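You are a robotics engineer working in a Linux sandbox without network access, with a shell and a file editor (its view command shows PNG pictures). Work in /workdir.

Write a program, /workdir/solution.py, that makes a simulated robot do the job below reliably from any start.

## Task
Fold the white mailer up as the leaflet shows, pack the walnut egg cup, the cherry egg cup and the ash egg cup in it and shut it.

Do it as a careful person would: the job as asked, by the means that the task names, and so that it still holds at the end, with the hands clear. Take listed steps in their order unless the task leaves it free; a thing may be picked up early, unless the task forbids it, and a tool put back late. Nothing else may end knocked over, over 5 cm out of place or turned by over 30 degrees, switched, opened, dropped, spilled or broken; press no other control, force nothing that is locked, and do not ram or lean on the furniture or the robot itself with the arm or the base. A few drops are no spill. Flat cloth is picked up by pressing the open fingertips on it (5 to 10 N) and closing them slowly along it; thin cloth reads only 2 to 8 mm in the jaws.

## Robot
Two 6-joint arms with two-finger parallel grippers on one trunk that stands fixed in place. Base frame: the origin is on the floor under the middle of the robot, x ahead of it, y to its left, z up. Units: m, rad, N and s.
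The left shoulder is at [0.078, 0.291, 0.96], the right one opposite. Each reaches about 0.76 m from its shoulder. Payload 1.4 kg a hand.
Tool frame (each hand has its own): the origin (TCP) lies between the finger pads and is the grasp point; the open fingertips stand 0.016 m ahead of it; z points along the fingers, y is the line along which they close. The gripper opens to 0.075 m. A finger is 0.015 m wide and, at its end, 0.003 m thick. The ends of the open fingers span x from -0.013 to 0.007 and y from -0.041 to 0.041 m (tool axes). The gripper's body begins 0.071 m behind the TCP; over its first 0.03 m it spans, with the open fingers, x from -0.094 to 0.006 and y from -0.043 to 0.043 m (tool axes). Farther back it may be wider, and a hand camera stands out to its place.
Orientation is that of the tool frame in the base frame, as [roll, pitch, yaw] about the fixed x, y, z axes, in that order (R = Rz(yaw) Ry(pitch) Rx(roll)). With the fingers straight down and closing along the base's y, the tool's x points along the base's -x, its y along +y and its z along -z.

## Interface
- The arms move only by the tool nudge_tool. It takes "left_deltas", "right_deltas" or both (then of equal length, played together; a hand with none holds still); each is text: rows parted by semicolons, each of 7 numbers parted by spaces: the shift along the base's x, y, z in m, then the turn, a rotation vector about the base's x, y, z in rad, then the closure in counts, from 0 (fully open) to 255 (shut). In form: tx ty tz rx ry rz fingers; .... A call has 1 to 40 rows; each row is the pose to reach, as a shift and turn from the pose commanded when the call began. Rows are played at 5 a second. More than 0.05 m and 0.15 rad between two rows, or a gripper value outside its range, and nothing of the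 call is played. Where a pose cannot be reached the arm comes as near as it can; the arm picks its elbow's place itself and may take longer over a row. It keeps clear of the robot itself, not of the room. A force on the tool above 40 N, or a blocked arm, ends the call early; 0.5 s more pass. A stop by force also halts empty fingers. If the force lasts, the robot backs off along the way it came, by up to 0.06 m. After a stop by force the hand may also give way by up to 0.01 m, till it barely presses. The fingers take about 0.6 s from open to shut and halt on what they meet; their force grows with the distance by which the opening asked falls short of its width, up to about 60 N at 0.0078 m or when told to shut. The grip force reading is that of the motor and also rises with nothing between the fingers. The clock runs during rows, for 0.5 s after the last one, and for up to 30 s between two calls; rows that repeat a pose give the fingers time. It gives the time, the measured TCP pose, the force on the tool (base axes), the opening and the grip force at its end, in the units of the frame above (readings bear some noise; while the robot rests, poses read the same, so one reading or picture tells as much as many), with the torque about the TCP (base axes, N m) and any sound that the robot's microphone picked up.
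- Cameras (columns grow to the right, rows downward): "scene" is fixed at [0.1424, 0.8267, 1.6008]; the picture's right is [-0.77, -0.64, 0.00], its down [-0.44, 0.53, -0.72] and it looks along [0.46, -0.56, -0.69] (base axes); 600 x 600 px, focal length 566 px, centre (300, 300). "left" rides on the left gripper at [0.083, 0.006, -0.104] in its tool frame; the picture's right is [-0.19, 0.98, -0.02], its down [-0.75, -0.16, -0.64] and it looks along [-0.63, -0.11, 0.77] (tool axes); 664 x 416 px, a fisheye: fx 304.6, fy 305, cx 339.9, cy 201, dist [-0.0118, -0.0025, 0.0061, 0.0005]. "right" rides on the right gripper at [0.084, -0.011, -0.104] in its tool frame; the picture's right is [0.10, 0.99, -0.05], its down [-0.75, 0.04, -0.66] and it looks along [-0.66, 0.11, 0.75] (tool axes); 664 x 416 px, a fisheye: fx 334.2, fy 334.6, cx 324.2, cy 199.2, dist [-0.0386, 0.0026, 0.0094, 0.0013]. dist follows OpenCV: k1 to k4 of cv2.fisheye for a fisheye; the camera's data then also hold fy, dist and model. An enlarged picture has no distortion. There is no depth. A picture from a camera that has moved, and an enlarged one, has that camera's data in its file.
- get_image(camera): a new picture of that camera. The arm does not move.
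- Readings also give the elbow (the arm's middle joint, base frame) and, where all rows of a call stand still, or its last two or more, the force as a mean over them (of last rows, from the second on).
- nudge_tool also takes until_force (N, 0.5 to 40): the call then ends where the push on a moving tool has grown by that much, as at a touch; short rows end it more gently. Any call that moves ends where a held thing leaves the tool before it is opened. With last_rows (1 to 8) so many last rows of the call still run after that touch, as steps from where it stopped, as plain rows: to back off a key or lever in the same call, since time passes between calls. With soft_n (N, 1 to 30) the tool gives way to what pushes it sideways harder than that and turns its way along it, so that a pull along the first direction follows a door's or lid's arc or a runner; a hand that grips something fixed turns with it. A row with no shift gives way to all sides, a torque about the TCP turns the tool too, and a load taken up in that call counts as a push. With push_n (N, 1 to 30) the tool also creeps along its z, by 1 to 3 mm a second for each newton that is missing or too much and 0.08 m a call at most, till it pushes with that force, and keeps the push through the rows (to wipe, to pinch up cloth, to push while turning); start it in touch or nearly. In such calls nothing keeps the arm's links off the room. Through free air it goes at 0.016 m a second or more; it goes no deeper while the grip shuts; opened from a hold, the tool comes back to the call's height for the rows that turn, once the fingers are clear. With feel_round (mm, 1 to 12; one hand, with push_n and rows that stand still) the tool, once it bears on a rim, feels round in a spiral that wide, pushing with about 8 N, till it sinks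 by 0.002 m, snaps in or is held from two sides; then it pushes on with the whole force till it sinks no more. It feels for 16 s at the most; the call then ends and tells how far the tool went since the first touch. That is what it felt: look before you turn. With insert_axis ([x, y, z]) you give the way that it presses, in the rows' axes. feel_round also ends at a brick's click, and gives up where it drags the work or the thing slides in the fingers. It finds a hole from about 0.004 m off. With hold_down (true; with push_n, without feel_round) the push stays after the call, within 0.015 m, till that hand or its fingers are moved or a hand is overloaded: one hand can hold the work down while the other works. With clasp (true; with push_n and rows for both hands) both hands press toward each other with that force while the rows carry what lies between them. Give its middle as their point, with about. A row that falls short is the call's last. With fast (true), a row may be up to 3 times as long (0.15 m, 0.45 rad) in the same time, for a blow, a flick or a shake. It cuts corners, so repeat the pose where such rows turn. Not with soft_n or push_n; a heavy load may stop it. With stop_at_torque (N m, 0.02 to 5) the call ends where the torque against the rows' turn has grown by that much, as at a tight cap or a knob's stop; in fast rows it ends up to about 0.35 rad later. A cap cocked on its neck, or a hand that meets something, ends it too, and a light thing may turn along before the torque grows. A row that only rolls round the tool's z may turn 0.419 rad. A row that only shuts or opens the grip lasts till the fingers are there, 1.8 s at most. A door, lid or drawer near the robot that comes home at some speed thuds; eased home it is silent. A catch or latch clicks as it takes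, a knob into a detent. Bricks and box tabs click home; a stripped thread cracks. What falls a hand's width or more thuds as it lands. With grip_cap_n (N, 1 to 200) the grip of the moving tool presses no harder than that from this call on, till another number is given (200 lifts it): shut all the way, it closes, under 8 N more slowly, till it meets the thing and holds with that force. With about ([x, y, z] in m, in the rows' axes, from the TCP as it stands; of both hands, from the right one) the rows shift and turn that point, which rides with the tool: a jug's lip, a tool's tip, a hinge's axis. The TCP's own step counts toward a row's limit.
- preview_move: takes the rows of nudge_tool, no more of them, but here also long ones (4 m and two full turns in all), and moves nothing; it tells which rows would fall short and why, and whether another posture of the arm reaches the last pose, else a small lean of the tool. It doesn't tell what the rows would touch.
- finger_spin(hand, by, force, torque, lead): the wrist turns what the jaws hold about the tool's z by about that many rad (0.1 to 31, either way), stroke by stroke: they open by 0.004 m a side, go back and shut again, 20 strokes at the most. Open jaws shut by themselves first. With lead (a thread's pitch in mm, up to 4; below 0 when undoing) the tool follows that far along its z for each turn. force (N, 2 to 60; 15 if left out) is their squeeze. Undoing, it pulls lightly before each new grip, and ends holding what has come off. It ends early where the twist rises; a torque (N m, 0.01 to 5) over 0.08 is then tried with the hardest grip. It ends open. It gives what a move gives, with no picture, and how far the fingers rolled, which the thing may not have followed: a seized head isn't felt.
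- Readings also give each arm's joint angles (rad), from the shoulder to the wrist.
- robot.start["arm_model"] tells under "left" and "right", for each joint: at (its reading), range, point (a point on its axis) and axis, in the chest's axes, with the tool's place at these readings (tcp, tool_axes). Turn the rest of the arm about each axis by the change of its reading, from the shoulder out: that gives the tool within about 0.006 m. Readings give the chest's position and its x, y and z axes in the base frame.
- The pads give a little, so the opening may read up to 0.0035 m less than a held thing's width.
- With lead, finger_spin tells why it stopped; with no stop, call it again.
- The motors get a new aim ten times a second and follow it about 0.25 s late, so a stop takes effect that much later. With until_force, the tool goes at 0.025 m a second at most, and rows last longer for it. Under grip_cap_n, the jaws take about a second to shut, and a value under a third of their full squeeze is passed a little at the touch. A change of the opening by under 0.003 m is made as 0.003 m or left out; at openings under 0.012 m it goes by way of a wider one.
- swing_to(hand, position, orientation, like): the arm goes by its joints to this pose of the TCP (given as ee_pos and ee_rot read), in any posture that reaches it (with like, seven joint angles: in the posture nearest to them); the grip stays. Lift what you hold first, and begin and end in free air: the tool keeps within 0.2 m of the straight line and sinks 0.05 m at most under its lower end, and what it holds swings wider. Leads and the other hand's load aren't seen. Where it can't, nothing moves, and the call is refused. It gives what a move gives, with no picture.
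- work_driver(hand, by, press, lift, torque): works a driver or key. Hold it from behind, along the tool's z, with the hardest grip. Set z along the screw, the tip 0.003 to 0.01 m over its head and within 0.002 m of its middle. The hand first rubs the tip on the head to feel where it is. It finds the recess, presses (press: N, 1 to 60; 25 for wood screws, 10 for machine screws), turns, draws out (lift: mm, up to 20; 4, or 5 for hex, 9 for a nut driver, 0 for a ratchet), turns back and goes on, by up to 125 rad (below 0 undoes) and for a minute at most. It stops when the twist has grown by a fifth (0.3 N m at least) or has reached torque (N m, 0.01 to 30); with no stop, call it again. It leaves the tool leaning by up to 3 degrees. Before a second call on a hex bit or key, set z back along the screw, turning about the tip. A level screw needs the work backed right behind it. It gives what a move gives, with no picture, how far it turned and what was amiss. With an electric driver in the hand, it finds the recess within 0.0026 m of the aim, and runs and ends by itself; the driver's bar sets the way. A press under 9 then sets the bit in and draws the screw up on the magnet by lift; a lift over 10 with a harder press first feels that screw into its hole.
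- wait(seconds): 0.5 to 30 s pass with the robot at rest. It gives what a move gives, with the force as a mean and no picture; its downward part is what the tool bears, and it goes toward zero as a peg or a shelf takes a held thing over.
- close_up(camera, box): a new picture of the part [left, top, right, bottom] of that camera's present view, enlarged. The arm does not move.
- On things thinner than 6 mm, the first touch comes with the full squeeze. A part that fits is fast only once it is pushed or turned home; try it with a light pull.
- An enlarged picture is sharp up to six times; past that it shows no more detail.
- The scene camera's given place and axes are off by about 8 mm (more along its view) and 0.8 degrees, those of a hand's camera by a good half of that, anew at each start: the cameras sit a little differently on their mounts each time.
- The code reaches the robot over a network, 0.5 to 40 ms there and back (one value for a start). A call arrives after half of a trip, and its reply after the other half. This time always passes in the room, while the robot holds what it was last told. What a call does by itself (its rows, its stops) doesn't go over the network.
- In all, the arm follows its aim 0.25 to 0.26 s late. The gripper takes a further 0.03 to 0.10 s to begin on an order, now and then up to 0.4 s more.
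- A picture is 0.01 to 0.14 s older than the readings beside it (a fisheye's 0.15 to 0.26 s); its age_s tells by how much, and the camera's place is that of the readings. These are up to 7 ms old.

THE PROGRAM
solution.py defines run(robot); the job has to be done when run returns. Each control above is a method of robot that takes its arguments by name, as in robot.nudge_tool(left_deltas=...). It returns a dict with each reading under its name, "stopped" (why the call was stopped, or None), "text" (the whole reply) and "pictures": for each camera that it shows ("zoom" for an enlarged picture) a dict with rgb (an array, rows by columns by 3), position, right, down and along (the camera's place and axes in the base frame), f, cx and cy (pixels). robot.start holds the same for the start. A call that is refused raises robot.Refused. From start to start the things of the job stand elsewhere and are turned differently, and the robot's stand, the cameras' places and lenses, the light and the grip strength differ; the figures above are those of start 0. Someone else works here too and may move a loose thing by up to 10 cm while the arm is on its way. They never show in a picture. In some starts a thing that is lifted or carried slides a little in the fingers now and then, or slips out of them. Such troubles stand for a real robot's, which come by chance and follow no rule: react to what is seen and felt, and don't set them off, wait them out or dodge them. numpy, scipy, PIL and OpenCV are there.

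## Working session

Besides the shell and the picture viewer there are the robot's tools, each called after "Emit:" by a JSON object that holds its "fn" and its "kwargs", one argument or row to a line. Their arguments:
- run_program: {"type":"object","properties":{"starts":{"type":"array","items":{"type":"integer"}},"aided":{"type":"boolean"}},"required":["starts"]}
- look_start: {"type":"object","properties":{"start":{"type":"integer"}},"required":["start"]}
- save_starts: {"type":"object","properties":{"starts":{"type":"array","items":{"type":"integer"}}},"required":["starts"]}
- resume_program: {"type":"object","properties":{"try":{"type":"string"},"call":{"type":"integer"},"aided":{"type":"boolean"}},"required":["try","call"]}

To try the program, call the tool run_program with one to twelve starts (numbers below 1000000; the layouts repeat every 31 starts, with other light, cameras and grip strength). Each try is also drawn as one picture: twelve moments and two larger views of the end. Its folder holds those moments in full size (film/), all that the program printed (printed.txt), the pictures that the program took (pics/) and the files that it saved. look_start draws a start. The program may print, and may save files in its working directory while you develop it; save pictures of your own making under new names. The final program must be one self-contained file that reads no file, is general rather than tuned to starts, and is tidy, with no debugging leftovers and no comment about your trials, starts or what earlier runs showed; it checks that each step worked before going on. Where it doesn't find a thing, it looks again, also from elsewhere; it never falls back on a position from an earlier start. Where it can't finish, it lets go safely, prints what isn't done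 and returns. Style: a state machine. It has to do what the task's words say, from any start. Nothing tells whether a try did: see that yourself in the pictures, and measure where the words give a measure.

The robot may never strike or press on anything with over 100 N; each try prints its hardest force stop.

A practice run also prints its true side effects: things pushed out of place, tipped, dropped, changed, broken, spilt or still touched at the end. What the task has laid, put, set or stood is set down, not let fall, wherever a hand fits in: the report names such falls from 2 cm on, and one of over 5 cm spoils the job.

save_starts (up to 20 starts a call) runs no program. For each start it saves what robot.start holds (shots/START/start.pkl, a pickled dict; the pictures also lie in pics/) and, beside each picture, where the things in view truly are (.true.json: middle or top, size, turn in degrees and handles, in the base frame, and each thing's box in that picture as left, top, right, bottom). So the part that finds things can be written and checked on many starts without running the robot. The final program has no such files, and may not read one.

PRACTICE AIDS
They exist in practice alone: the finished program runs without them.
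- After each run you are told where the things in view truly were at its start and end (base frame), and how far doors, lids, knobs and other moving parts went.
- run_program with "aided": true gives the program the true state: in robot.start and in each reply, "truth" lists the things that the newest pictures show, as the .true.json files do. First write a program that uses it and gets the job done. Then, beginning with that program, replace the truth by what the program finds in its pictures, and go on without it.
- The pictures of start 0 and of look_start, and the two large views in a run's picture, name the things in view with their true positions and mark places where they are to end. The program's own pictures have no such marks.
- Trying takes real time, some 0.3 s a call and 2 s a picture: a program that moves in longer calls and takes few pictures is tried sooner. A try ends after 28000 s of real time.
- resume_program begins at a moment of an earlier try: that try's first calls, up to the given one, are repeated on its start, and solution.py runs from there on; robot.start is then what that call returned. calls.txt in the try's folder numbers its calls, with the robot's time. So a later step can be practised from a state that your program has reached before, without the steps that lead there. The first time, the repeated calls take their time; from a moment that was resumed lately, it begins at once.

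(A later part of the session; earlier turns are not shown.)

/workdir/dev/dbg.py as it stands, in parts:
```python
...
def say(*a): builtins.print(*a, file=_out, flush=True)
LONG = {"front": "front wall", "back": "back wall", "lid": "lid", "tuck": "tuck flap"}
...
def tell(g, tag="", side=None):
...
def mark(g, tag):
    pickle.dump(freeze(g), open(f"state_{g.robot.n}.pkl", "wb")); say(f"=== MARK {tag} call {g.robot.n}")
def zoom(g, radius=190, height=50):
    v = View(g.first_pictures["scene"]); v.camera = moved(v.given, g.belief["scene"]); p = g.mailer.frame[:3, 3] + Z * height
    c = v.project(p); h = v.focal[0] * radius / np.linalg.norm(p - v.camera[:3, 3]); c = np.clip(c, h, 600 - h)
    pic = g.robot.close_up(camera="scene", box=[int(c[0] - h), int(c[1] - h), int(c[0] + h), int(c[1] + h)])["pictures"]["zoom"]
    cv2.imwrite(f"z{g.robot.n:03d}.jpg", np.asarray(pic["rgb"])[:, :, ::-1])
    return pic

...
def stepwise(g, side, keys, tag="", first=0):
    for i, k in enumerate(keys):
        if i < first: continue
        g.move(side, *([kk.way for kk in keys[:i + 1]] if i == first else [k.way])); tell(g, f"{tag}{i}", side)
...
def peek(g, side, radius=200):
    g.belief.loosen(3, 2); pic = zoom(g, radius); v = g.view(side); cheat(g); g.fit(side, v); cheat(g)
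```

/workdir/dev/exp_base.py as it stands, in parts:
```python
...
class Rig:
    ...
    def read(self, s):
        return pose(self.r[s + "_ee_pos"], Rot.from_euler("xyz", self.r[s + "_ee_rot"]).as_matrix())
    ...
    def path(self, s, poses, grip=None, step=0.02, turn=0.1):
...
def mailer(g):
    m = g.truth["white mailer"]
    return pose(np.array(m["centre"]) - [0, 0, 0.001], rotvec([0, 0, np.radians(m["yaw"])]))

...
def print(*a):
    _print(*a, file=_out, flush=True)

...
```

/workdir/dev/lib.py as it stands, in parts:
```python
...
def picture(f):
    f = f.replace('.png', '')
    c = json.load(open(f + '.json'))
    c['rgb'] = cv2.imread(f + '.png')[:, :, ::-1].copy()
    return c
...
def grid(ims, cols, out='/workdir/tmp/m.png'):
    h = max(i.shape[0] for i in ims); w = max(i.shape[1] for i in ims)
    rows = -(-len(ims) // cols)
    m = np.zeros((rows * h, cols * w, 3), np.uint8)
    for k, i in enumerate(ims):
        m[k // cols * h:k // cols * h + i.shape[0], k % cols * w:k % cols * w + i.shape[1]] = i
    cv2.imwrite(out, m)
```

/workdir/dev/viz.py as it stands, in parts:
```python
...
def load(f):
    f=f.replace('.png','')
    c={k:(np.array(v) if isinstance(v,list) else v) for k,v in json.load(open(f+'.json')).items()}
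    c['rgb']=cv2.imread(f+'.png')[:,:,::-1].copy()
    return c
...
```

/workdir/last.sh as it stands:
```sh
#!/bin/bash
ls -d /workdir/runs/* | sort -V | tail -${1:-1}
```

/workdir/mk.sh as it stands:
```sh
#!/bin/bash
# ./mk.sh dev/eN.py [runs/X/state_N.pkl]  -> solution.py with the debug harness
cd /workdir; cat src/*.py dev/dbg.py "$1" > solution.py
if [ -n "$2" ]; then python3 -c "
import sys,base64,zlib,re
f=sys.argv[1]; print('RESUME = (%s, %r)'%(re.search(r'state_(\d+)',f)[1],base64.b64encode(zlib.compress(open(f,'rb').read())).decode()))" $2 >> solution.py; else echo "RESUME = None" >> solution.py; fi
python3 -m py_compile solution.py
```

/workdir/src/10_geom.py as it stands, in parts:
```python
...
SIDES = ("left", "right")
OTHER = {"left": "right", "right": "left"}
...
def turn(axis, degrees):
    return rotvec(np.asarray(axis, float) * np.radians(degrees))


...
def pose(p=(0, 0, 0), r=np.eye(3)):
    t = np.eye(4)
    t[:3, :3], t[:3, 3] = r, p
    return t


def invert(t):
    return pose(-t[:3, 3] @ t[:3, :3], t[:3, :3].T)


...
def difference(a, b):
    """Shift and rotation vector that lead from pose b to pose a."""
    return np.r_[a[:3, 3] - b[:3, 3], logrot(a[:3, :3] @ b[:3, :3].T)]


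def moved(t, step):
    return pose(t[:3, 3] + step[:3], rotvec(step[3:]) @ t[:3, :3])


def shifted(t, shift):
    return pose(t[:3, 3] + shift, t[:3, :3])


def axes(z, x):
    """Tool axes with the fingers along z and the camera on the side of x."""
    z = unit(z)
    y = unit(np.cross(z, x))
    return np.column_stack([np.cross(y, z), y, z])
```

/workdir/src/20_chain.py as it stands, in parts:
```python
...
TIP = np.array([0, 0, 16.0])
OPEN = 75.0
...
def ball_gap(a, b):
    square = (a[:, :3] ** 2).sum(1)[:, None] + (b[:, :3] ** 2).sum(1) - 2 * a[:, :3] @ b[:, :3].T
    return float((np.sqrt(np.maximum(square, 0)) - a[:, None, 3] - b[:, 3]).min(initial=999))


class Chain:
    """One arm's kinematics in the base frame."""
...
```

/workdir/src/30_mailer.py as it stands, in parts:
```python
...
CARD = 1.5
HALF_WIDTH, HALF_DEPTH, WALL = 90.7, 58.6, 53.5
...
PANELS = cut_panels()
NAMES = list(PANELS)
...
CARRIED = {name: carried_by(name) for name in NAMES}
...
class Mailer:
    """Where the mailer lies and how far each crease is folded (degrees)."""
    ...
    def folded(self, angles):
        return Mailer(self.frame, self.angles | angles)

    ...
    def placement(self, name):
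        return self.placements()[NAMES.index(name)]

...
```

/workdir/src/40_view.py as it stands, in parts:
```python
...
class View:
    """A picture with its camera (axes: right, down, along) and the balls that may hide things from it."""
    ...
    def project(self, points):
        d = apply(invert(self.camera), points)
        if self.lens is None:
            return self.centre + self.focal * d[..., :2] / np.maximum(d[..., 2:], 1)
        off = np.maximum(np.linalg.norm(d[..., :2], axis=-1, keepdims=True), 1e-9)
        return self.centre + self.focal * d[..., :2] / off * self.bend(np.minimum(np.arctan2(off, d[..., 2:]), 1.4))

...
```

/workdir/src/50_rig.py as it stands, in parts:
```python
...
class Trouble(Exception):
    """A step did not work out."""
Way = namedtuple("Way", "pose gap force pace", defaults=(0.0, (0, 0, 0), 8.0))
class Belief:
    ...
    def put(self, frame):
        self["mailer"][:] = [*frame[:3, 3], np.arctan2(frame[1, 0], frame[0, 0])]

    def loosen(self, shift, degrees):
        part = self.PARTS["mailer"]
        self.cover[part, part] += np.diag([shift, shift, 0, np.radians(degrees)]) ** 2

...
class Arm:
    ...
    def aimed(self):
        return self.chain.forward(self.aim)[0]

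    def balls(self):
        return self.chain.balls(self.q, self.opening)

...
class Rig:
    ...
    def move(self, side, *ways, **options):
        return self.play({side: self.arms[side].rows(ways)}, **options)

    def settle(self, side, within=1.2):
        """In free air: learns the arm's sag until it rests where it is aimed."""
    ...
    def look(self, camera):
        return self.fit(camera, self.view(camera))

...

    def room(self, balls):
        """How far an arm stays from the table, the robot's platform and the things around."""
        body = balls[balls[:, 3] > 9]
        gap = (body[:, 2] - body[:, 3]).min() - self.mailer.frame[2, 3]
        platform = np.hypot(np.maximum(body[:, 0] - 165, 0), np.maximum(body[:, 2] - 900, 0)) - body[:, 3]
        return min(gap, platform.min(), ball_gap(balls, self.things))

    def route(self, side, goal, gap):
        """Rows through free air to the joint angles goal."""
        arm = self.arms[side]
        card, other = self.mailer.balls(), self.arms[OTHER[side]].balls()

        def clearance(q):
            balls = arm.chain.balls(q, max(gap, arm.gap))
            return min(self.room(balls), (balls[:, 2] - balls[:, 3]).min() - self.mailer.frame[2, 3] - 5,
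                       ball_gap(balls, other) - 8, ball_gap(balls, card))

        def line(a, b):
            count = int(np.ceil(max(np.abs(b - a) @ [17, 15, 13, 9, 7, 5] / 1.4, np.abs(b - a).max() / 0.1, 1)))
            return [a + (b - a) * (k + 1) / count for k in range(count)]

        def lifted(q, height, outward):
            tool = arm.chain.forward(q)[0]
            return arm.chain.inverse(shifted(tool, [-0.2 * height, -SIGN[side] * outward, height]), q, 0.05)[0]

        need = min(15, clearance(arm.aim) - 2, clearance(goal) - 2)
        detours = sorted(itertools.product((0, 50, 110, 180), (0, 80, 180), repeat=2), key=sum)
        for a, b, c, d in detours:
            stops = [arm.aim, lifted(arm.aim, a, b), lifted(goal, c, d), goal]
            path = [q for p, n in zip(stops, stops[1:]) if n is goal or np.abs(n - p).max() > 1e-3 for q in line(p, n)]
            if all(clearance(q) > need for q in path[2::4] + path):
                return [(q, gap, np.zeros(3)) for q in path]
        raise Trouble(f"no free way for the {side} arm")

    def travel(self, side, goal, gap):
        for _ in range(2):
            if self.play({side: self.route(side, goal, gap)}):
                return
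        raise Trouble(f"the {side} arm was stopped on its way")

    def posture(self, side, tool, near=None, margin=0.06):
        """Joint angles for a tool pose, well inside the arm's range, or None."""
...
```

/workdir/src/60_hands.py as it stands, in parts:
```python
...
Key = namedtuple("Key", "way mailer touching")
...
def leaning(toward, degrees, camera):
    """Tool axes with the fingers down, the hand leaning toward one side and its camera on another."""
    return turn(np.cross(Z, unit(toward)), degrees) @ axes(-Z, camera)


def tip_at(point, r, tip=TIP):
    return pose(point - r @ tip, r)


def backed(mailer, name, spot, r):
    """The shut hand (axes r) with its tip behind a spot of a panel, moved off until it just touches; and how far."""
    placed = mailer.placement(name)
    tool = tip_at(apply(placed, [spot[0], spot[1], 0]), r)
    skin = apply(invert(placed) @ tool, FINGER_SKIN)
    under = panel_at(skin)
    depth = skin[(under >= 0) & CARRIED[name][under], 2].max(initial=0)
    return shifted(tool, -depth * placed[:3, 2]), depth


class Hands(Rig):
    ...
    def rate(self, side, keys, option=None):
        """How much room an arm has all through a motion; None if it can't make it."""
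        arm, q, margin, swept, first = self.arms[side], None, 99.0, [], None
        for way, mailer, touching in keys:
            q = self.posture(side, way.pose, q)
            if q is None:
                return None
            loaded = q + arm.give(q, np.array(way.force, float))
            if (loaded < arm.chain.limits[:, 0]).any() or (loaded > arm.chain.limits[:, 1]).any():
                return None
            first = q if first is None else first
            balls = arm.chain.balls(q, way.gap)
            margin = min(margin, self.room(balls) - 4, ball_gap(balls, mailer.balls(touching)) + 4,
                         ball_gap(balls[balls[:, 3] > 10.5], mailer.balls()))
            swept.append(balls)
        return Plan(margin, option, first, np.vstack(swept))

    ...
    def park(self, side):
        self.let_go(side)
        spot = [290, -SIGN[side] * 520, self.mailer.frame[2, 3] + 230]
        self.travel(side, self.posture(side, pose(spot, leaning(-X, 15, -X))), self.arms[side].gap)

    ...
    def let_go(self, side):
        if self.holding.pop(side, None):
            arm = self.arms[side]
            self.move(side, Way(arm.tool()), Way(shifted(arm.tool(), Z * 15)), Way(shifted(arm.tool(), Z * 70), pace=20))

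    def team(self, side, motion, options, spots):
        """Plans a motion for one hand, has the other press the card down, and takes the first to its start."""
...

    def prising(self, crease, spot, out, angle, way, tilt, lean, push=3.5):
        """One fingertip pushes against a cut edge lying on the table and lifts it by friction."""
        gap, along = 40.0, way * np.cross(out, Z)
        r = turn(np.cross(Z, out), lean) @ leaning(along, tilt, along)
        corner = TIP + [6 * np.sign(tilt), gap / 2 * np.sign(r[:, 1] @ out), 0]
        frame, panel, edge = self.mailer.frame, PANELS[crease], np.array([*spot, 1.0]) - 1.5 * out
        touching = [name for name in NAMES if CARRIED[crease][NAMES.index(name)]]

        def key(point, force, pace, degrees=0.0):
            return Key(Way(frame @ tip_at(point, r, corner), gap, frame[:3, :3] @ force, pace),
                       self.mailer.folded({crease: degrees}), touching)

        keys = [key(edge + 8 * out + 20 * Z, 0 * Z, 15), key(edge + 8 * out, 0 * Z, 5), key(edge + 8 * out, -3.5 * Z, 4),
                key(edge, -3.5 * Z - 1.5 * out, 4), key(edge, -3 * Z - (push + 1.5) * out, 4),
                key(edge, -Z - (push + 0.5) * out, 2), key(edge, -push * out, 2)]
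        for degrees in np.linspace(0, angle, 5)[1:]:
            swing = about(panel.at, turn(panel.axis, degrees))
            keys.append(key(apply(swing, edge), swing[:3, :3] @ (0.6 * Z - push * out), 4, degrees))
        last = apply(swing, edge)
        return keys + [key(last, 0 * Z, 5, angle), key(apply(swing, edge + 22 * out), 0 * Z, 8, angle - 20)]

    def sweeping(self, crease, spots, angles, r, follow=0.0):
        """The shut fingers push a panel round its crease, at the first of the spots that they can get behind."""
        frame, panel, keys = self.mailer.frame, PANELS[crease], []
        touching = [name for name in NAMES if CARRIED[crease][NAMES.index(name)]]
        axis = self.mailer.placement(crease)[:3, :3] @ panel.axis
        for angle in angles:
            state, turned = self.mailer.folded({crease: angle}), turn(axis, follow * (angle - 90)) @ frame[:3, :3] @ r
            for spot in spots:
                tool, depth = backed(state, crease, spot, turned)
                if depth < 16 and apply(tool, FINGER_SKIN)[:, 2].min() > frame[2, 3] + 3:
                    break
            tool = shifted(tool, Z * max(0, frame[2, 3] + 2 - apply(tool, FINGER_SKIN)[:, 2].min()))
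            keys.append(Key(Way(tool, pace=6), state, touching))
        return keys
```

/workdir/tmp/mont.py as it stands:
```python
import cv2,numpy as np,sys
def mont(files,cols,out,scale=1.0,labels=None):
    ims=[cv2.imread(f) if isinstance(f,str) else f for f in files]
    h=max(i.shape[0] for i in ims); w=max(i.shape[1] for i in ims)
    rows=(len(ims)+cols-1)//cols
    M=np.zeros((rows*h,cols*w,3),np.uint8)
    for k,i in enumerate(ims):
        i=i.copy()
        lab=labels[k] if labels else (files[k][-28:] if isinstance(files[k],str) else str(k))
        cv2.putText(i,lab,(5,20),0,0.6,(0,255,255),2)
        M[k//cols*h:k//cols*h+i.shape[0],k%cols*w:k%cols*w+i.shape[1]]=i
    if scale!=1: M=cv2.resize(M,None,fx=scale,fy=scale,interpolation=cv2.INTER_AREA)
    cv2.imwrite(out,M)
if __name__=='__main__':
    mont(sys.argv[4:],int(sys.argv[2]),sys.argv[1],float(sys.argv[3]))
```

View /workdir/tmp/m.png

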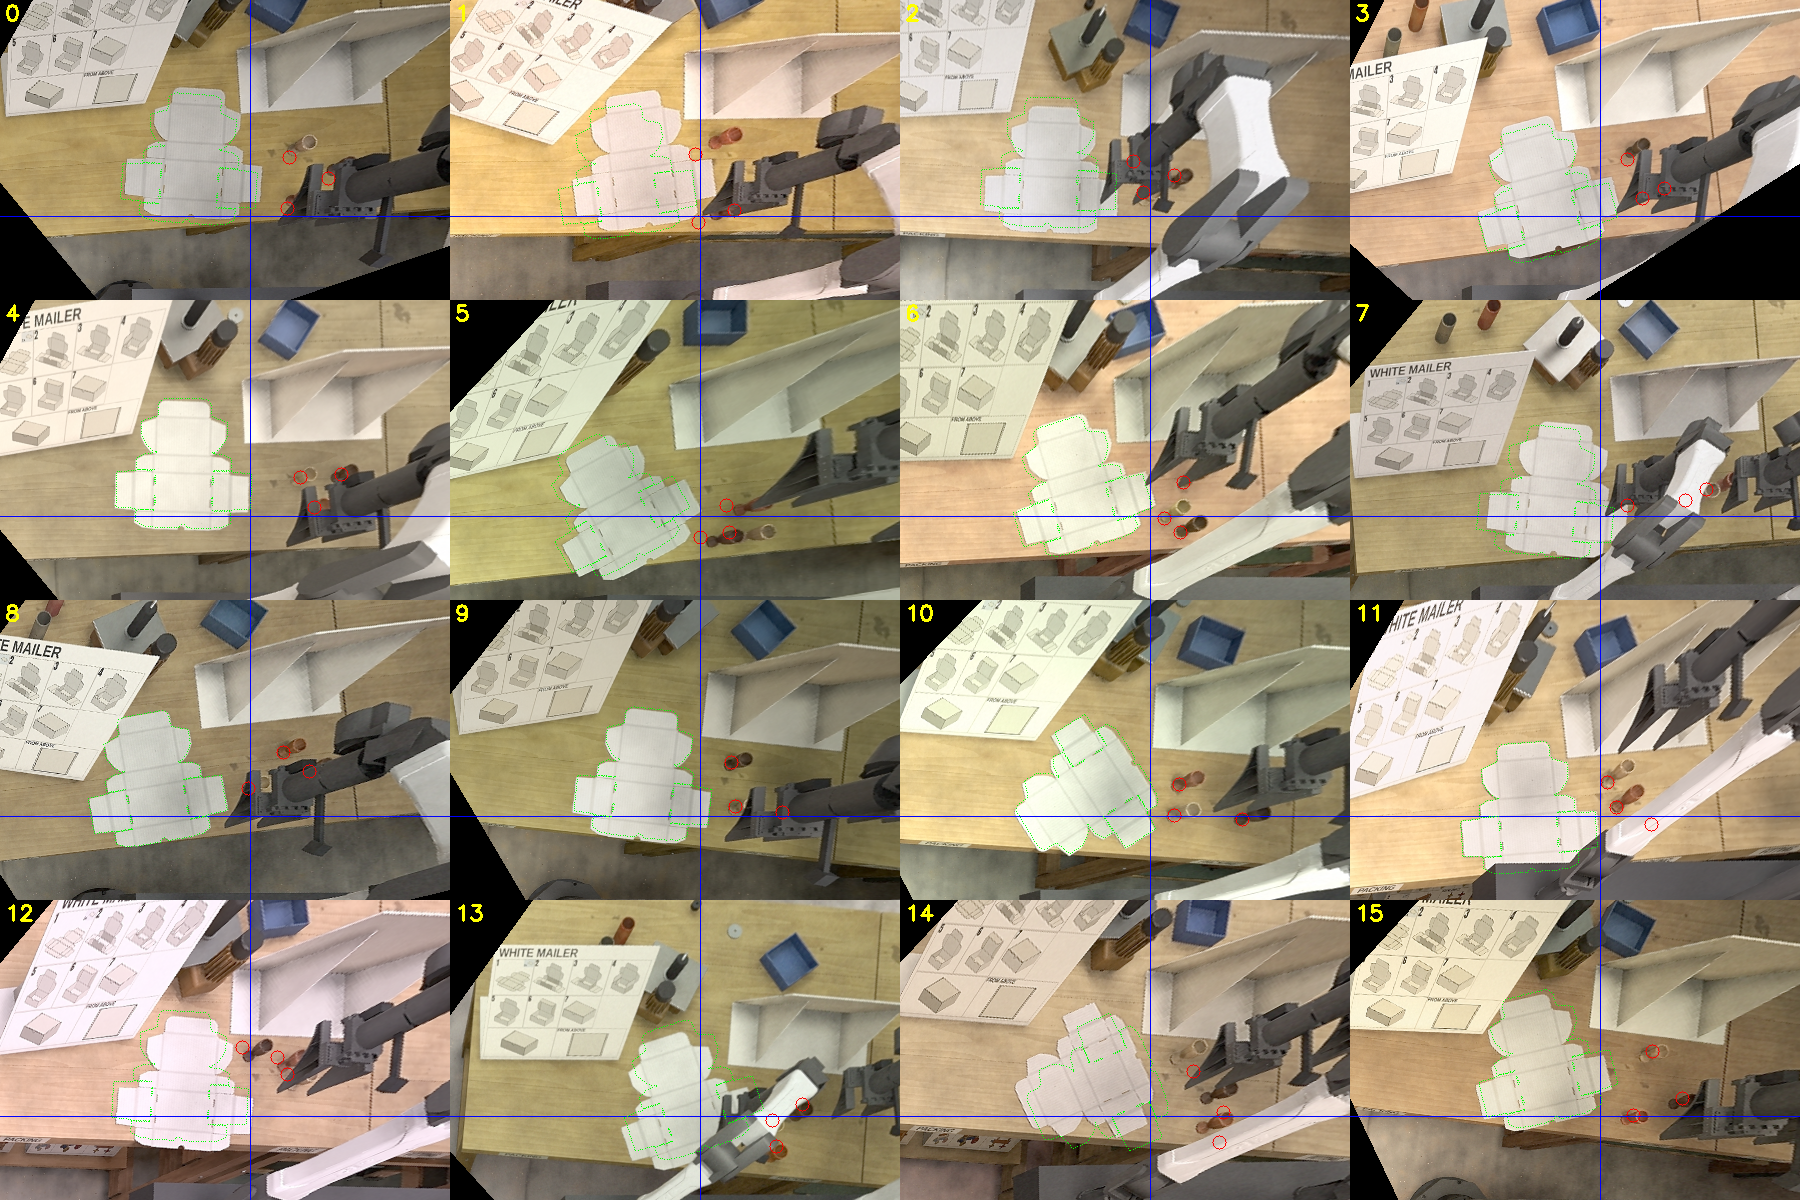

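```bash
cd /workdir && python3 - <<'EOF'
import re
s=open('src/60_hands.py').read()
a=s.index("    def prising(")
b=s.index("    def sweeping(")
new='''    def alone(self, side, motion, options):
        """Plans a motion for one hand and takes it to its start."""
        plans = self.plans(side, motion, options)
        if not plans or plans[0].margin < -4:
            raise Trouble(f"the {side} arm has no room")
        self.let_go(side)
        if ball_gap(self.arms[OTHER[side]].balls(), plans[0].swept) < 25:
            self.park(OTHER[side])
        self.travel(side, plans[0].q, motion(*plans[0].option)[0].way.gap)
        self.settle(side)
        return plans[0].option

    def follow(self, side, keys):
        return self.move(side, *(key.way for key in keys))

    def dragging(self, frames, spot, roll, tilt):
        """Both open fingertips press on the card and slide it through the frames."""
        toward = turn(Z, roll) @ X
        grip = tip_at([*spot, CARD], leaning(toward, tilt, toward), TIP + X * 6 * np.sign(tilt))
        start = self.mailer.frame @ grip
        ways = [Way(shifted(start, Z * 60), OPEN, pace=25), Way(shifted(start, Z * 8), OPEN, pace=15), Way(start, OPEN, pace=4)]
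        return [Key(way, self.mailer, ()) for way in ways] + \\
            [Key(Way(frame @ grip, OPEN, -9 * Z), Mailer(frame, self.mailer.angles), ()) for frame in [self.mailer.frame, *frames]]

    def drag(self, side, frames, spots):
        arm = self.arms[side]
        options = [(spot, roll, tilt) for tilt in (0, 20, -20) for spot in spots for roll in range(0, 360, 30)]
        keys = self.dragging(frames, *self.alone(side, lambda *option: self.dragging(frames, *option), options))
        self.follow(side, keys[:4])
        grip = invert(self.mailer.frame) @ arm.tool()
        self.follow(side, keys[4:])
        for _ in range(2):
            lag = difference(frames[-1] @ grip, arm.tool()) * [1, 1, 0, 0, 0, 1]
            if np.linalg.norm(lag[:3]) > 3 or abs(lag[5]) > 0.02:
                self.move(side, Way(moved(arm.aimed(), lag), OPEN, -9 * Z))
        self.rests_at(arm.tool() @ invert(grip), 8, 4)
        self.move(side, Way(arm.tool(), OPEN, -9 * Z), Way(arm.tool(), OPEN), Way(shifted(arm.tool(), Z * 15), OPEN),
                  Way(shifted(arm.tool(), Z * 90), OPEN, pace=20))

    def forking(self, x, toward, tilt, lean, goal):
        """One open finger reaches under the overhanging front wall and folds it up."""
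        r = turn(X, lean) @ leaning(toward * X, tilt, toward * X)
        corner = TIP + [6 * np.sign(tilt), -OPEN / 2 * np.sign(r[1, 1]), 0]
        frame, panel, down = self.mailer.frame, PANELS["front"], turn(X, lean) @ -Z

        def key(angle, push=0.0, off=(0, 0, 0), pace=4):
            out = turn(panel.axis, angle) @ panel.out
            point = panel.at + WALL * out + 9 * (down if angle < 90 - lean else -out) + off
            force = -push * out + np.cross(panel.axis, out) * 1.2 * (angle > 0 and not np.any(off))
            return Key(Way(frame @ tip_at(point, r, corner), OPEN, frame[:3, :3] @ force, pace),
                       self.mailer.folded({"front": angle}), moving("front"))

        return [key(0, off=[0, -10, 40], pace=15), key(0, off=[0, -10, 0], pace=8), key(0, 3), key(15, 3), key(30, 2), key(45, 1),
                key(65), key(90), key(goal), key(70, off=[0, -3, 3]), key(70, off=[0, -6, 50], pace=12)]

    def pinching(self, name, spot, r, way_in, reach=45):
        """The jaws (axes r in the panel's own) pass round a panel and shut on its faces."""
        placed = self.mailer.placement(name)
        tool = placed @ tip_at([*spot, CARD / 2], r)
        ways = [Way(shifted(tool, placed[:3, :3] @ way_in * -reach), 26, pace=15), Way(tool, 26), Way(tool, 12), Way(tool, 0)]
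        return [Key(way, self.mailer, moving(name)) for way in ways]

'''
s=s[:a]+new+s[b:]
s=s.replace("        touching = [name for name in NAMES if CARRIED[crease][NAMES.index(name)]]\n","").replace("state, touching))","state, moving(crease)))")
s=s.replace('''def backed(''','''def moving(crease):
    return [name for name, carried in zip(NAMES, CARRIED[crease]) if carried]


def backed(''')
open('src/60_hands.py','w').write(s)
s=open('src/50_rig.py').read()
s=s.replace('''    def room(self''','''    def rests_at(self, frame, shift, degrees):
        """The mailer has been moved along the table to about this frame."""
        self.belief.put(pose([*frame[:2, 3], self.mailer.frame[2, 3]], frame[:3, :3]))
        self.belief.loosen(shift, degrees)
        self.mailer = Mailer(self.belief.frame(), self.mailer.angles)

    def room(self''')
open('src/50_rig.py','w').write(s)
EOF
cat > dev/x1.py <<'EOF'
def experiment(g):
    a = g.arms["right"]
    g.park("left")
    for y in (-250, -60, 150):
        g.travel("right", g.posture("right", tip_at(np.array([300, y, 800]), axes(-Z, Y))), OPEN)
        for z in (-60, 20):
            r = g.robot.preview_move(right_deltas=";".join(f"{-0.01*k:.3f} 0 {z/1000} 0 0 0 0" for k in range(22)))
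            say(y, z, a.read[:3, 3], r["text"][:420])
    target = pose([226 + 112.6 - 22, 10, g.mailer.frame[2, 3]], turn(Z, -95))
    g.drag("left", [target], [(0, 40)])
    tell(g, "dragged"); g.look("left"); zoom(g, 250)
    mark(g, "dragged")
EOF
./mk.sh dev/x1.py tmp/state_24.pkl
```

```text
(no output)
```

Emit:
{"fn": "resume_program", "kwargs": {
  "try": "015_start13",
  "call": 24,
  "aided": true
}}

```text
start 13: the program ran to its end; ended at 88 s after 5 calls; force stops 0; side effects: none; picture: runs/022_start13/film.png
truly, at the start (base frame, m): white mailer middle [0.41, 0.018, 0.746], turned -72.0 degrees; walnut egg cup middle [0.436, -0.306, 0.768], turned -77.0 degrees; white mailer inside top [0.414, 0.019, 0.747], turned -72.0 degrees; cherry egg cup middle [0.31, -0.228, 0.768], turned -109.0 degrees; ash egg cup middle [0.39, -0.217, 0.768], turned -77.0 degrees; white mailer front wall middle [0.329, -0.008, 0.746], turned to 0.0 degrees (shut 90.0, open 0.0); white mailer left front ear middle [0.295, 0.101, 0.746], turned to -0.0 degrees (shut 90.0, open 0.0); white mailer left outer wall middle [0.374, 0.13, 0.746], turned to 0.0 degrees (shut 90.0, open 0.0); white mailer left wall top middle [0.365, 0.158, 0.746], turned to 0.0 degrees (shut 90.0, open 0.0); white mailer right front ear middle [0.365, -0.116, 0.746], turned to -0.0 degrees (shut 90.0, open 0.0); white mailer left inner wall middle [0.356, 0.186, 0.746], turned to 0.0 degrees (shut 90.0, open 0.0); white mailer right inner wall middle [0.464, -0.15, 0.746], turned to 0.0 degrees (shut 90.0, open 0.0); white mailer right wall top middle [0.455, -0.122, 0.746], turned to 0.0 degrees (shut 90.0, open 0.0); white mailer right outer wall middle [0.446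, -0.094, 0.746], turned to 0.0 degrees (shut 90.0, open 0.0); white mailer back wall middle [0.491, 0.044, 0.746], turned to -0.0 degrees (shut 90.0, open 0.0); white mailer left back ear middle [0.455, 0.152, 0.746], turned to 0.0 degrees (shut 90.0, open 0.0)
truly, at the end (base frame, m): white mailer middle [0.41, 0.018, 0.746], turned -72.0 degrees; walnut egg cup middle [0.436, -0.306, 0.768], turned -77.0 degrees; white mailer inside top [0.414, 0.019, 0.747], turned -72.0 degrees; cherry egg cup middle [0.31, -0.228, 0.768], turned -109.0 degrees; ash egg cup middle [0.39, -0.217, 0.768], turned -77.0 degrees; white mailer right front ear middle [0.365, -0.116, 0.746], turned to -0.0 degrees (shut 90.0, open 0.0); white mailer right inner wall middle [0.464, -0.15, 0.746], turned to 0.0 degrees (shut 90.0, open 0.0); white mailer right wall top middle [0.455, -0.122, 0.746], turned to 0.0 degrees (shut 90.0, open 0.0); white mailer right outer wall middle [0.446, -0.094, 0.746], turned to 0.0 degrees (shut 90.0, open 0.0); white mailer front wall middle [0.329, -0.008, 0.746], turned to 0.0 degrees (shut 90.0, open 0.0); white mailer right back ear middle [0.525, -0.065, 0.746], turned to 0.0 degrees (shut 90.0, open 0.0); white mailer back wall middle [0.491, 0.044, 0.746], turned to -0.0 degrees (shut 90.0, open 0.0); white mailer left front ear middle [0.295, 0.101, 0.746], turned to -0.0 degrees (shut 90.0, open 0.0); sander leaflet middle [0.669, -0.318, 0.878], turned 85.0 degrees; white mailer right lid wing middle [0.605, -0.027, 0.746], turned to 0.0 degrees (shut 90.0, open 0.0); white mailer left outer wall middle [0.374, 0.13, 0.746], turned to 0.0 degrees (shut 90.0, open 0.0)
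truly, parts that move: white mailer front wall turns from 90 (shut) to 0 (open) degrees: 0 at the start, 0 to 0 on the way, 0 at the end; white mailer left front ear turns from 90 (shut) to 0 (open) degrees: -0 at the start, -0 to -0 on the way, -0 at the end; white mailer left outer wall turns from 90 (shut) to 0 (open) degrees: 0 at the start, 0 to 0 on the way, 0 at the end; white mailer left wall top turns from 90 (shut) to 0 (open) degrees: 0 at the start, 0 to 0 on the way, 0 at the end; white mailer right front ear turns from 90 (shut) to 0 (open) degrees: -0 at the start, -0 to -0 on the way, -0 at the end; white mailer left inner wall turns from 90 (shut) to 0 (open) degrees: 0 at the start, 0 to 0 on the way, 0 at the end; white mailer right inner wall turns from 90 (shut) to 0 (open) degrees: 0 at the start, 0 to 0 on the way, 0 at the end; white mailer right wall top turns from 90 (shut) to 0 (open) degrees: 0 at the start, 0 to 0 on the way, 0 at the end
```

```bash
cd /workdir && cat $(./last.sh)/out.txt; ls $(./last.sh)
```

```text
   !! 28 1, 12, 13, 14, 15, 16, 17, 18, 19, 20, 21, 22 (row 9: the arm would meet the robot's body; short by 0.009 m and 0.0 rad; no clear posture reaches the last pose from here)
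-250 -60 [ 302.8 -253.1  816.7] right hand would fall short: row 9, 10, 11, 12, 13, 14, 15, 16, 17, 18, 19, 20, 21, 22 (row 9: the arm would meet the robot's body; short by 0.009 m and 0.0 rad; no clear posture reaches the last pose from here)
   !! 29 , 12, 13, 14, 15, 16, 17, 18, 19, 20, 21, 22 (row 11: the arm would meet the robot's body; short by 0.012 m and 0.0 rad; no clear posture reaches the last pose from here)
-250 20 [ 302.8 -253.1  816.7] right hand would fall short: row 11, 12, 13, 14, 15, 16, 17, 18, 19, 20, 21, 22 (row 11: the arm would meet the robot's body; short by 0.012 m and 0.0 rad; no clear posture reaches the last pose from here)
py", line 845, in travel
    if self.play({side: self.route(side, goal, gap)}):
                        ~~~~~~~~~~^^^^^^^^^^^^^^^^^
  File "solution.py", line 834, in route
    need = min(15, clearance(arm.aim) - 2, clearance(goal) - 2)
                                           ~~~~~~~~~^^^^^^
  File "solution.py", line 822, in clearance
    balls = arm.chain.balls(q, max(gap, arm.gap))
  File "solution.py", line 191, in balls
    tool, jacobian, p = self.forward(q)
                        ~~~~~~~~~~~~^^^
  File "solution.py", line 166, in forward
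    r = r @ rotvec(self.axes[i] * (q[i] - self.at[i]))
                                   ~^^^
TypeError: 'NoneType' object is not subscriptable

=== MARK end call 29
calls.txt
film
film.png
out.txt
pics
printed.txt
solution.py
state_29.pkl
```

```bash
cd /workdir && cat > tmp/a.py <<'EOF'
import sys; sys.path.insert(0,'dev')
from lib import *
st=pickle.load(open('shots/0/start.pkl','rb'))
for s in SIDES:
    c=Chain(st,s); print(c.points, c.limits)
ims=[]
for n in (0,4,11,14,9,10):
    v=View(picture(f'shots/{n}/pics/000_scene'))
    im=np.ascontiguousarray((255*(v.rgb[...,::-1]/255)**.6).astype(np.uint8))
    for x in (100,150,200):
        p=v.project(np.array([[x,y,893.] for y in range(-100,451,50)]))
        for q in p: cv2.circle(im,tuple(q.round().astype(int)),2,(0,255,0),-1)
    ims.append(im[200:,200:])
grid(ims,3)
EOF
python3 tmp/a.py
```

```text
[[  60.03  300.09  919.  ]
 [  77.83  290.89  959.9 ]
 [ 116.13  271.29 1220.4 ]
 [ 339.22  156.77 1246.9 ]
 [ 374.21  138.86 1172.8 ]
 [ 338.92  156.77 1137.6 ]] [[-2.58  3.02]
 [-1.54  2.06]
 [ 0.03  3.05]
 [-1.54  1.54]
 [ 0.03  3.11]
 [-2.06  2.06]]
[[  59.97 -299.91  919.  ]
 [  76.57 -311.01  959.9 ]
 [ 168.06 -372.52 1199.8 ]
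 [ 377.15 -513.04 1188.6 ]
 [ 410.45 -535.34 1114.9 ]
 [ 377.65 -513.74 1079.3 ]] [[-2.58  3.02]
 [-1.54  2.06]
 [ 0.03  3.05]
 [-1.54  1.54]
 [ 0.03  3.11]
 [-2.06  2.06]]
```

View /workdir/tmp/m.png

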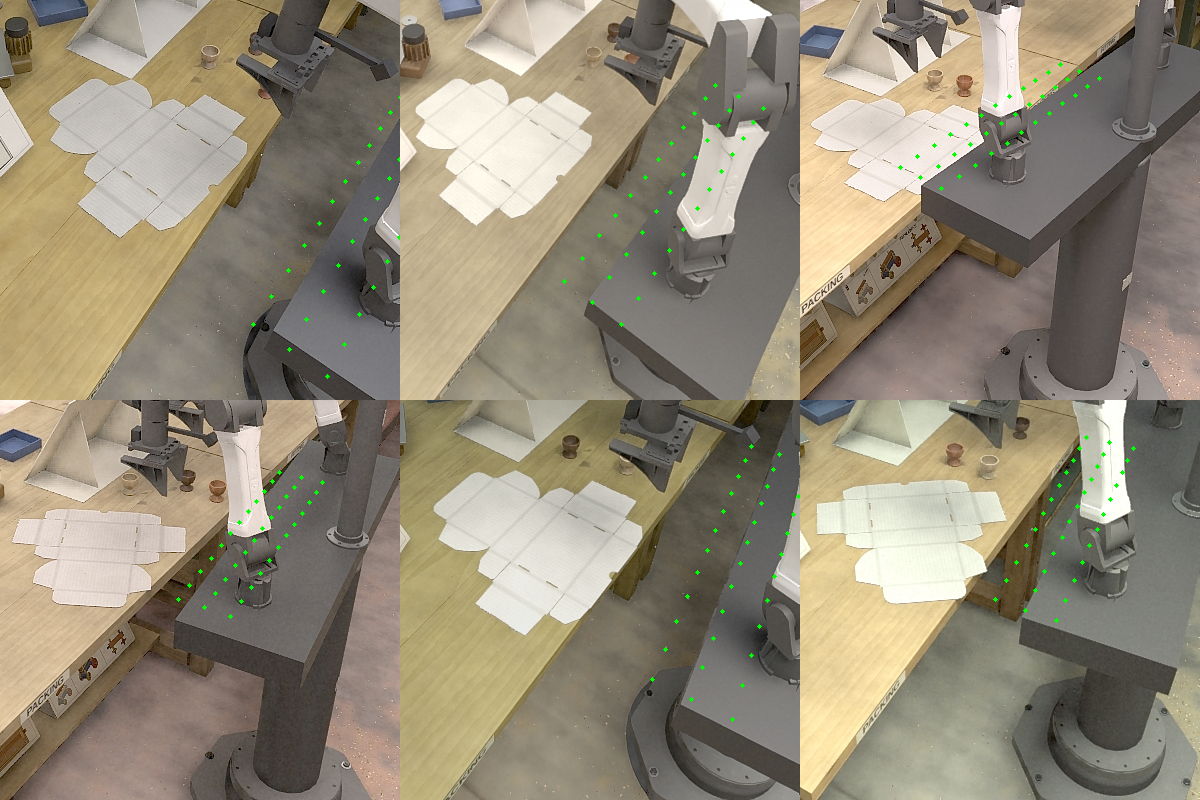

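```bash
cd /workdir
cat > dev/x1.py <<'EOF'
def experiment(g):
    target = pose([226 + 112.6 - 22, 10, g.mailer.frame[2, 3]], turn(Z, -95))
    g.drag("left", [target], [(0, 40)])
    tell(g, "dragged"); g.look("left"); zoom(g, 250)
    mark(g, "dragged")
    motion = lambda *o: g.forking(*o, 112)
    o = g.team("right", motion, [(x, t, tilt, 11) for x in (50, 70) for t in (1, -1) for tilt in (15 * t, 30 * t, 0)], [(-40, -20), (-60, -20), (-40, 10)])
    g.look("right")
    stepwise(g, "right", motion(*o), "fork", 1)
    peek(g, "right")
EOF
python3 - <<'EOF'
s=open('/workdir/src/60_hands.py').read()
s=s.replace("point = panel.at + WALL * out","point = panel.at + x * X + WALL * out")
open('/workdir/src/60_hands.py','w').write(s)
EOF
./mk.sh dev/x1.py tmp/state_24.pkl
```

```text
(no output)
```

Emit:
{"fn": "resume_program", "kwargs": {
  "try": "015_start13",
  "call": 24,
  "aided": true
}}

```text
start 13: the program ran to its end; ended at 139 s after 25 calls; force stops 0; side effects: order box is still touched; picture: runs/023_start13/film.png
truly, at the start (base frame, m): white mailer middle [0.41, 0.018, 0.746], turned -72.0 degrees; walnut egg cup middle [0.436, -0.306, 0.768], turned -77.0 degrees; white mailer inside top [0.414, 0.019, 0.747], turned -72.0 degrees; cherry egg cup middle [0.31, -0.228, 0.768], turned -109.0 degrees; ash egg cup middle [0.39, -0.217, 0.768], turned -77.0 degrees; white mailer front wall middle [0.329, -0.008, 0.746], turned to 0.0 degrees (shut 90.0, open 0.0); white mailer left front ear middle [0.295, 0.101, 0.746], turned to -0.0 degrees (shut 90.0, open 0.0); white mailer left outer wall middle [0.374, 0.13, 0.746], turned to 0.0 degrees (shut 90.0, open 0.0); white mailer left wall top middle [0.365, 0.158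, 0.746], turned to 0.0 degrees (shut 90.0, open 0.0); white mailer right front ear middle [0.365, -0.116, 0.746], turned to -0.0 degrees (shut 90.0, open 0.0); white mailer left inner wall middle [0.356, 0.186, 0.746], turned to 0.0 degrees (shut 90.0, open 0.0); white mailer right inner wall middle [0.464, -0.15, 0.746], turned to 0.0 degrees (shut 90.0, open 0.0); white mailer right wall top middle [0.455, -0.122, 0.746], turned to 0.0 degrees (shut 90.0, open 0.0); white mailer right outer wall middle [0.446, -0.094, 0.746], turned to 0.0 degrees (shut 90.0, open 0.0); white mailer back wall middle [0.491, 0.044, 0.746], turned to -0.0 degrees (shut 90.0, open 0.0); white mailer left back ear middle [0.455, 0.152, 0.746], turned to 0.0 degrees (shut 90.0, open 0.0)
truly, at the end (base frame, m): white mailer middle [0.345, 0.007, 0.746], turned -72.0 degrees; walnut egg cup middle [0.436, -0.306, 0.768], turned -77.0 degrees; white mailer inside top [0.349, 0.008, 0.747], turned -72.0 degrees; cherry egg cup middle [0.31, -0.228, 0.768], turned -109.0 degrees; ash egg cup middle [0.39, -0.217, 0.768], turned -77.0 degrees; white mailer left outer wall middle [0.308, 0.119, 0.746], turned to 0.0 degrees (shut 90.0, open 0.0); white mailer left front ear middle [0.237, 0.091, 0.765], turned to 0.0 degrees (shut 90.0, open 0.0); white mailer front wall middle [0.272, -0.018, 0.765], turned to 45.3 degrees (shut 90.0, open 0.0); white mailer left wall top middle [0.299, 0.146, 0.746], turned to 0.0 degrees (shut 90.0, open 0.0); white mailer right front ear middle [0.308, -0.126, 0.765], turned to 0.0 degrees (shut 90.0, open 0.0); white mailer left back ear middle [0.389, 0.141, 0.746], turned to 0.0 degrees (shut 90.0, open 0.0); white mailer left inner wall middle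 [0.29, 0.174, 0.746], turned to 0.0 degrees (shut 90.0, open 0.0); white mailer back wall middle [0.426, 0.034, 0.746], turned to -0.0 degrees (shut 90.0, open 0.0); white mailer right outer wall middle [0.382, -0.105, 0.746], turned to 0.0 degrees (shut 90.0, open 0.0); white mailer right wall top middle [0.391, -0.133, 0.746], turned to -0.0 degrees (shut 90.0, open 0.0); white mailer right inner wall middle [0.4, -0.161, 0.746], turned to -0.0 degrees (shut 90.0, open 0.0)
truly, parts that move: white mailer front wall turns from 90 (shut) to 0 (open) degrees: 0 at the start, 0 to 92.8 on the way, 45.3 at the end; white mailer left front ear turns from 90 (shut) to 0 (open) degrees: -0 at the start, -0 to -0 on the way, 0 at the end; white mailer left outer wall turns from 90 (shut) to 0 (open) degrees: 0 at the start, 0 to 0 on the way, 0 at the end; white mailer left wall top turns from 90 (shut) to 0 (open) degrees: 0 at the start, 0 to 0 on the way, 0 at the end; white mailer right front ear turns from 90 (shut) to 0 (open) degrees: -0 at the start, -0 to -0 on the way, 0 at the end; white mailer left inner wall turns from 90 (shut) to 0 (open) degrees: 0 at the start, 0 to 0 on the way, 0 at the end; white mailer right inner wall turns from 90 (shut) to 0 (open) degrees: 0 at the start, 0 to 0 on the way, -0 at the end; white mailer right wall top turns from 90 (shut) to 0 (open) degrees: 0 at the start, 0 to 0 on the way, -0 at the end
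```

```bash
cd /workdir && cat $(./last.sh)/out.txt; python3 tmp/mont.py tmp/m.png 3 0.8 $(./last.sh)/*.jpg
```

```text
     plan l [(43, ((0, 40), 120, 0))] 0.0s
[30] dragged box=[344   6 746],-72,0 est=[318.   10.7 742.7],-94.8 
[31] look l 0.96x226 0.2s box=[344   6 746],-72,0 est=[338.7  -1.  743. ],-71.9 
=== MARK dragged call 32
     plan r [(8, (50, 1, 15, 11)), (14, (50, 1, 30, 11))] 0.1s
     plan l [(13, ((-60, -20), 0, 25, 90))] 0.2s
   !! 35 left hand out of reach, approached as far as the arm can: row 8 (row 8: the arm would meet the robot's body; short by 0.004 m and 0.017 rad)
[37] look r 0.95x295 0.0s box=[344   6 746],-72,0 est=[337.    2.7 740.4],-71.9 
[38] fork1 r tip=[ 44.3 -84.3   0.8] aim=[ 44.2 -83.9   0.6] F=[1. 0. 2.] o=75 box=[344   6 746],-72,0 
[39] fork2 r tip=[ 42.5 -72.1   2.2] aim=[ 44.2 -73.9   0.6] F=[ 0. -4. -0.] o=75 box=[344   6 746],-72,0 
[40] fork3 r tip=[ 42.9 -70.3  13.9] aim=[ 44.2 -72.1  14.4] F=[-2. -2. -3.] o=75 box=[344   6 746],-72,0  front=13
[41] fork4 r tip=[ 43.3 -65.6  25.6] aim=[ 44.2 -66.7  27.4] F=[ 1. -3. -2.] o=75 box=[345   7 746],-72,0  front=26
[42] fork5 r tip=[ 43.8 -61.2  36.1] aim=[ 44.2 -58.2  38.4] F=[ 1. -3. -3.] o=75 box=[345   7 746],-72,0  front=37
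[43] fork6 r tip=[ 43.2 -48.9  48. ] aim=[ 44.2 -43.   49.1] F=[ 1. -2. -1.] o=75 box=[345   7 746],-72,0  front=55
[44] fork7 r tip=[ 43.3 -33.   52.1] aim=[ 44.2 -22.1  53.9] F=[ 0. -3.  0.] o=75 box=[345   7 746],-72,0  front=74
[45] fork8 r tip=[ 43.9 -16.8  48.3] aim=[44.2 -5.4 50.7] F=[ 0. -4.  2.] o=75 box=[345   7 746],-72,0  front=93
[46] fork9 r tip=[ 45.  -46.   51.3] aim=[ 44.2 -41.7  53.9] F=[-1.  2.  0.] o=75 box=[345   7 746],-72,0  front=61
[47] fork10 r tip=[ 42.6 -44.3 100.8] aim=[ 44.2 -44.7 100.9] F=[-0.  0. -1.] o=75 box=[345   7 746],-72,0  front=45
[49] look r 0.97x319 0.0s box=[345   7 746],-72,0 est=[338.9   5.8 740.5],-71.1  front=45/46
=== MARK end call 49
```

View /workdir/tmp/m.png

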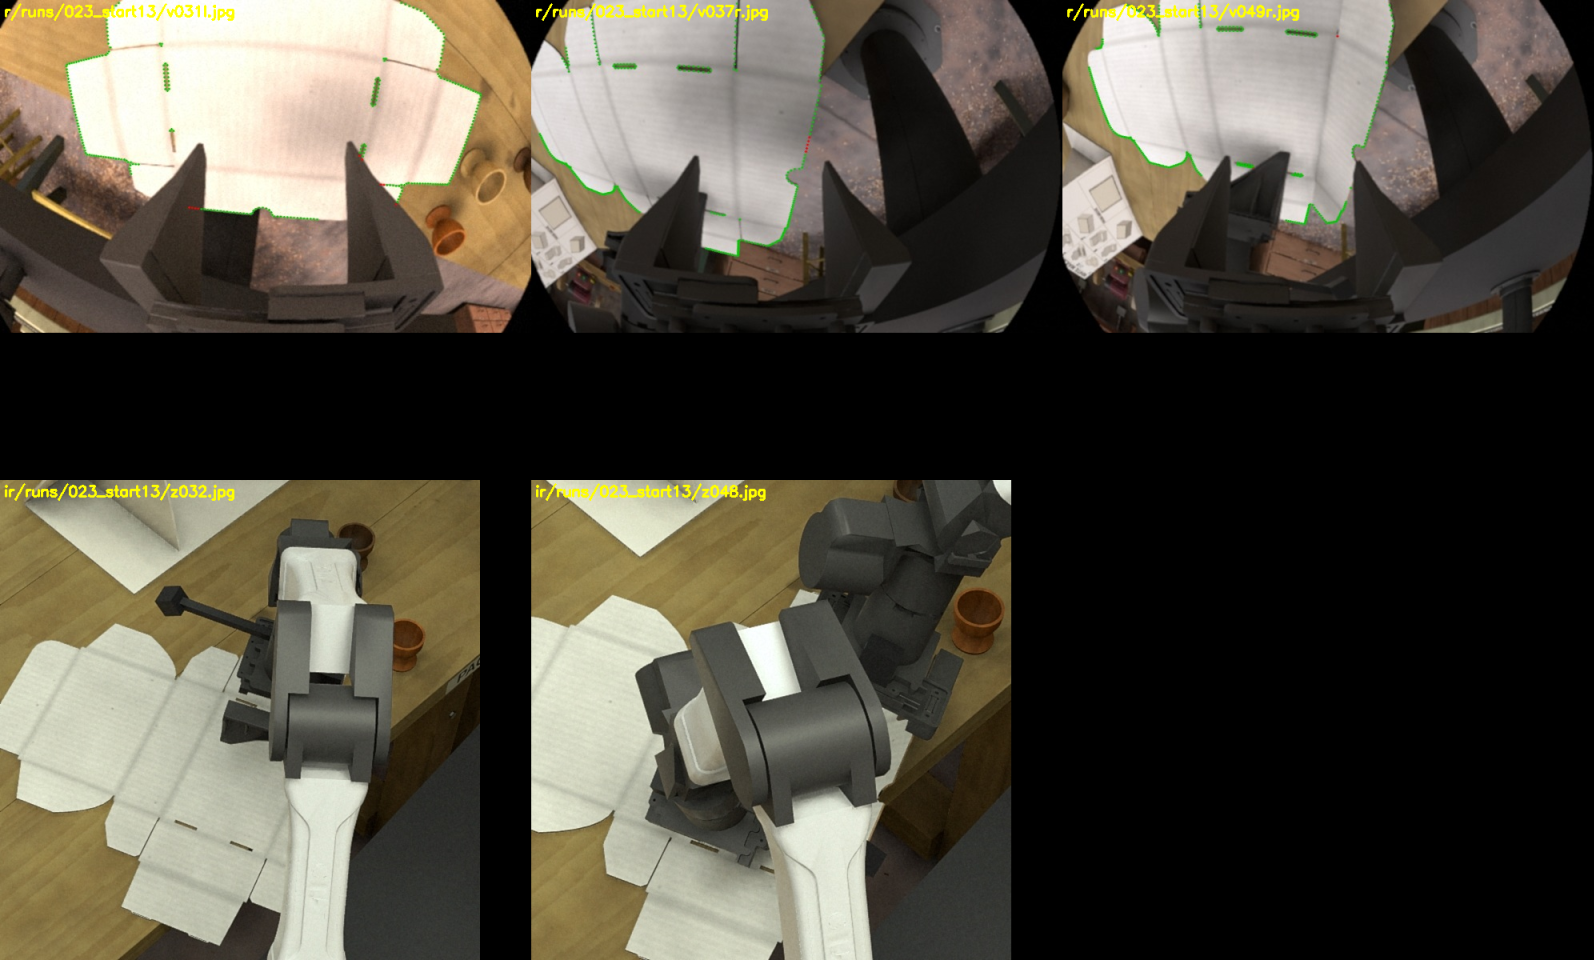

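```bash
cd /workdir
python3 - <<'EOF'
s=open('/workdir/src/60_hands.py').read()
s=s.replace("            swept.append(balls)\n","""            margin = min(margin, self.elbow_room(arm.nominal.balls(loaded, way.gap)))
            swept.append(balls)
""")
open('/workdir/src/60_hands.py','w').write(s)
s=open('/workdir/src/50_rig.py').read()
a=s.index("    def room(self"); b=s.index("    def route(")
s=s[:a]+'''    def elbow_room(self, balls):
        """How far an arm stays from the robot's platform."""
        return (np.hypot(np.maximum(balls[:, 0] - 165, 0), np.maximum(balls[:, 2] - 900, 0)) - balls[:, 3]).min()

    def room(self, balls):
        """How far an arm stays from the table, the robot's platform and the things around."""
        body = balls[balls[:, 3] > 9]
        gap = (body[:, 2] - body[:, 3]).min() - self.mailer.frame[2, 3]
        return min(gap, self.elbow_room(balls), ball_gap(balls, self.things))

'''+s[b:]
open('/workdir/src/50_rig.py','w').write(s)
EOF
cat > dev/x1.py <<'EOF'
def ang(g, n="front"): return g.robot.truth[LONG[n]]["now"]
def experiment(g):
    motion = lambda lean, cam: g.sweeping("front", [(60, -100)], np.linspace(40, 170, 14), turn(X, 12) @ leaning(X, lean, X * cam), 0.2)
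    o = g.team("right", motion, [(l, c) for l in (25, 35, 15) for c in (1, -1)], [(-50, 25), (-50, 40)])
    keys = motion(*o)
    a = g.arms["right"]
    for last, hold in ((6, 0), (6, 10), (8, 0), (10, 0), (10, 0), (10, 20), (12, 0), (13, 0)):
        g.follow(side := "right", keys[:last + 1]); s = f"max {ang(g):.1f} F={(g.mailer.frame[:3,:3].T @ a.force).round(1)}"
        if hold: g.robot.wait(seconds=hold); s += f" held {hold}s {ang(g):.1f}"
        g.follow(side, keys[last::-1]); s += f" -> {ang(g):.1f}"
        g.robot.wait(seconds=5); g.robot.get_image(camera="right"); say(s, f"-> {ang(g):.1f}")
    g.follow(side, keys); g.move(side, Way(keys[-1].way.pose, 0, -8 * Z)); say("pressed", ang(g)); zoom(g)
    g.follow(side, keys[::-1]); say(ang(g))
    for k in range(3): g.robot.wait(seconds=20); g.robot.get_image(camera="right"); say(ang(g))
    peek(g, "right")
EOF
./mk.sh dev/x1.py runs/023_start13/state_49.pkl
```

```text
(no output)
```

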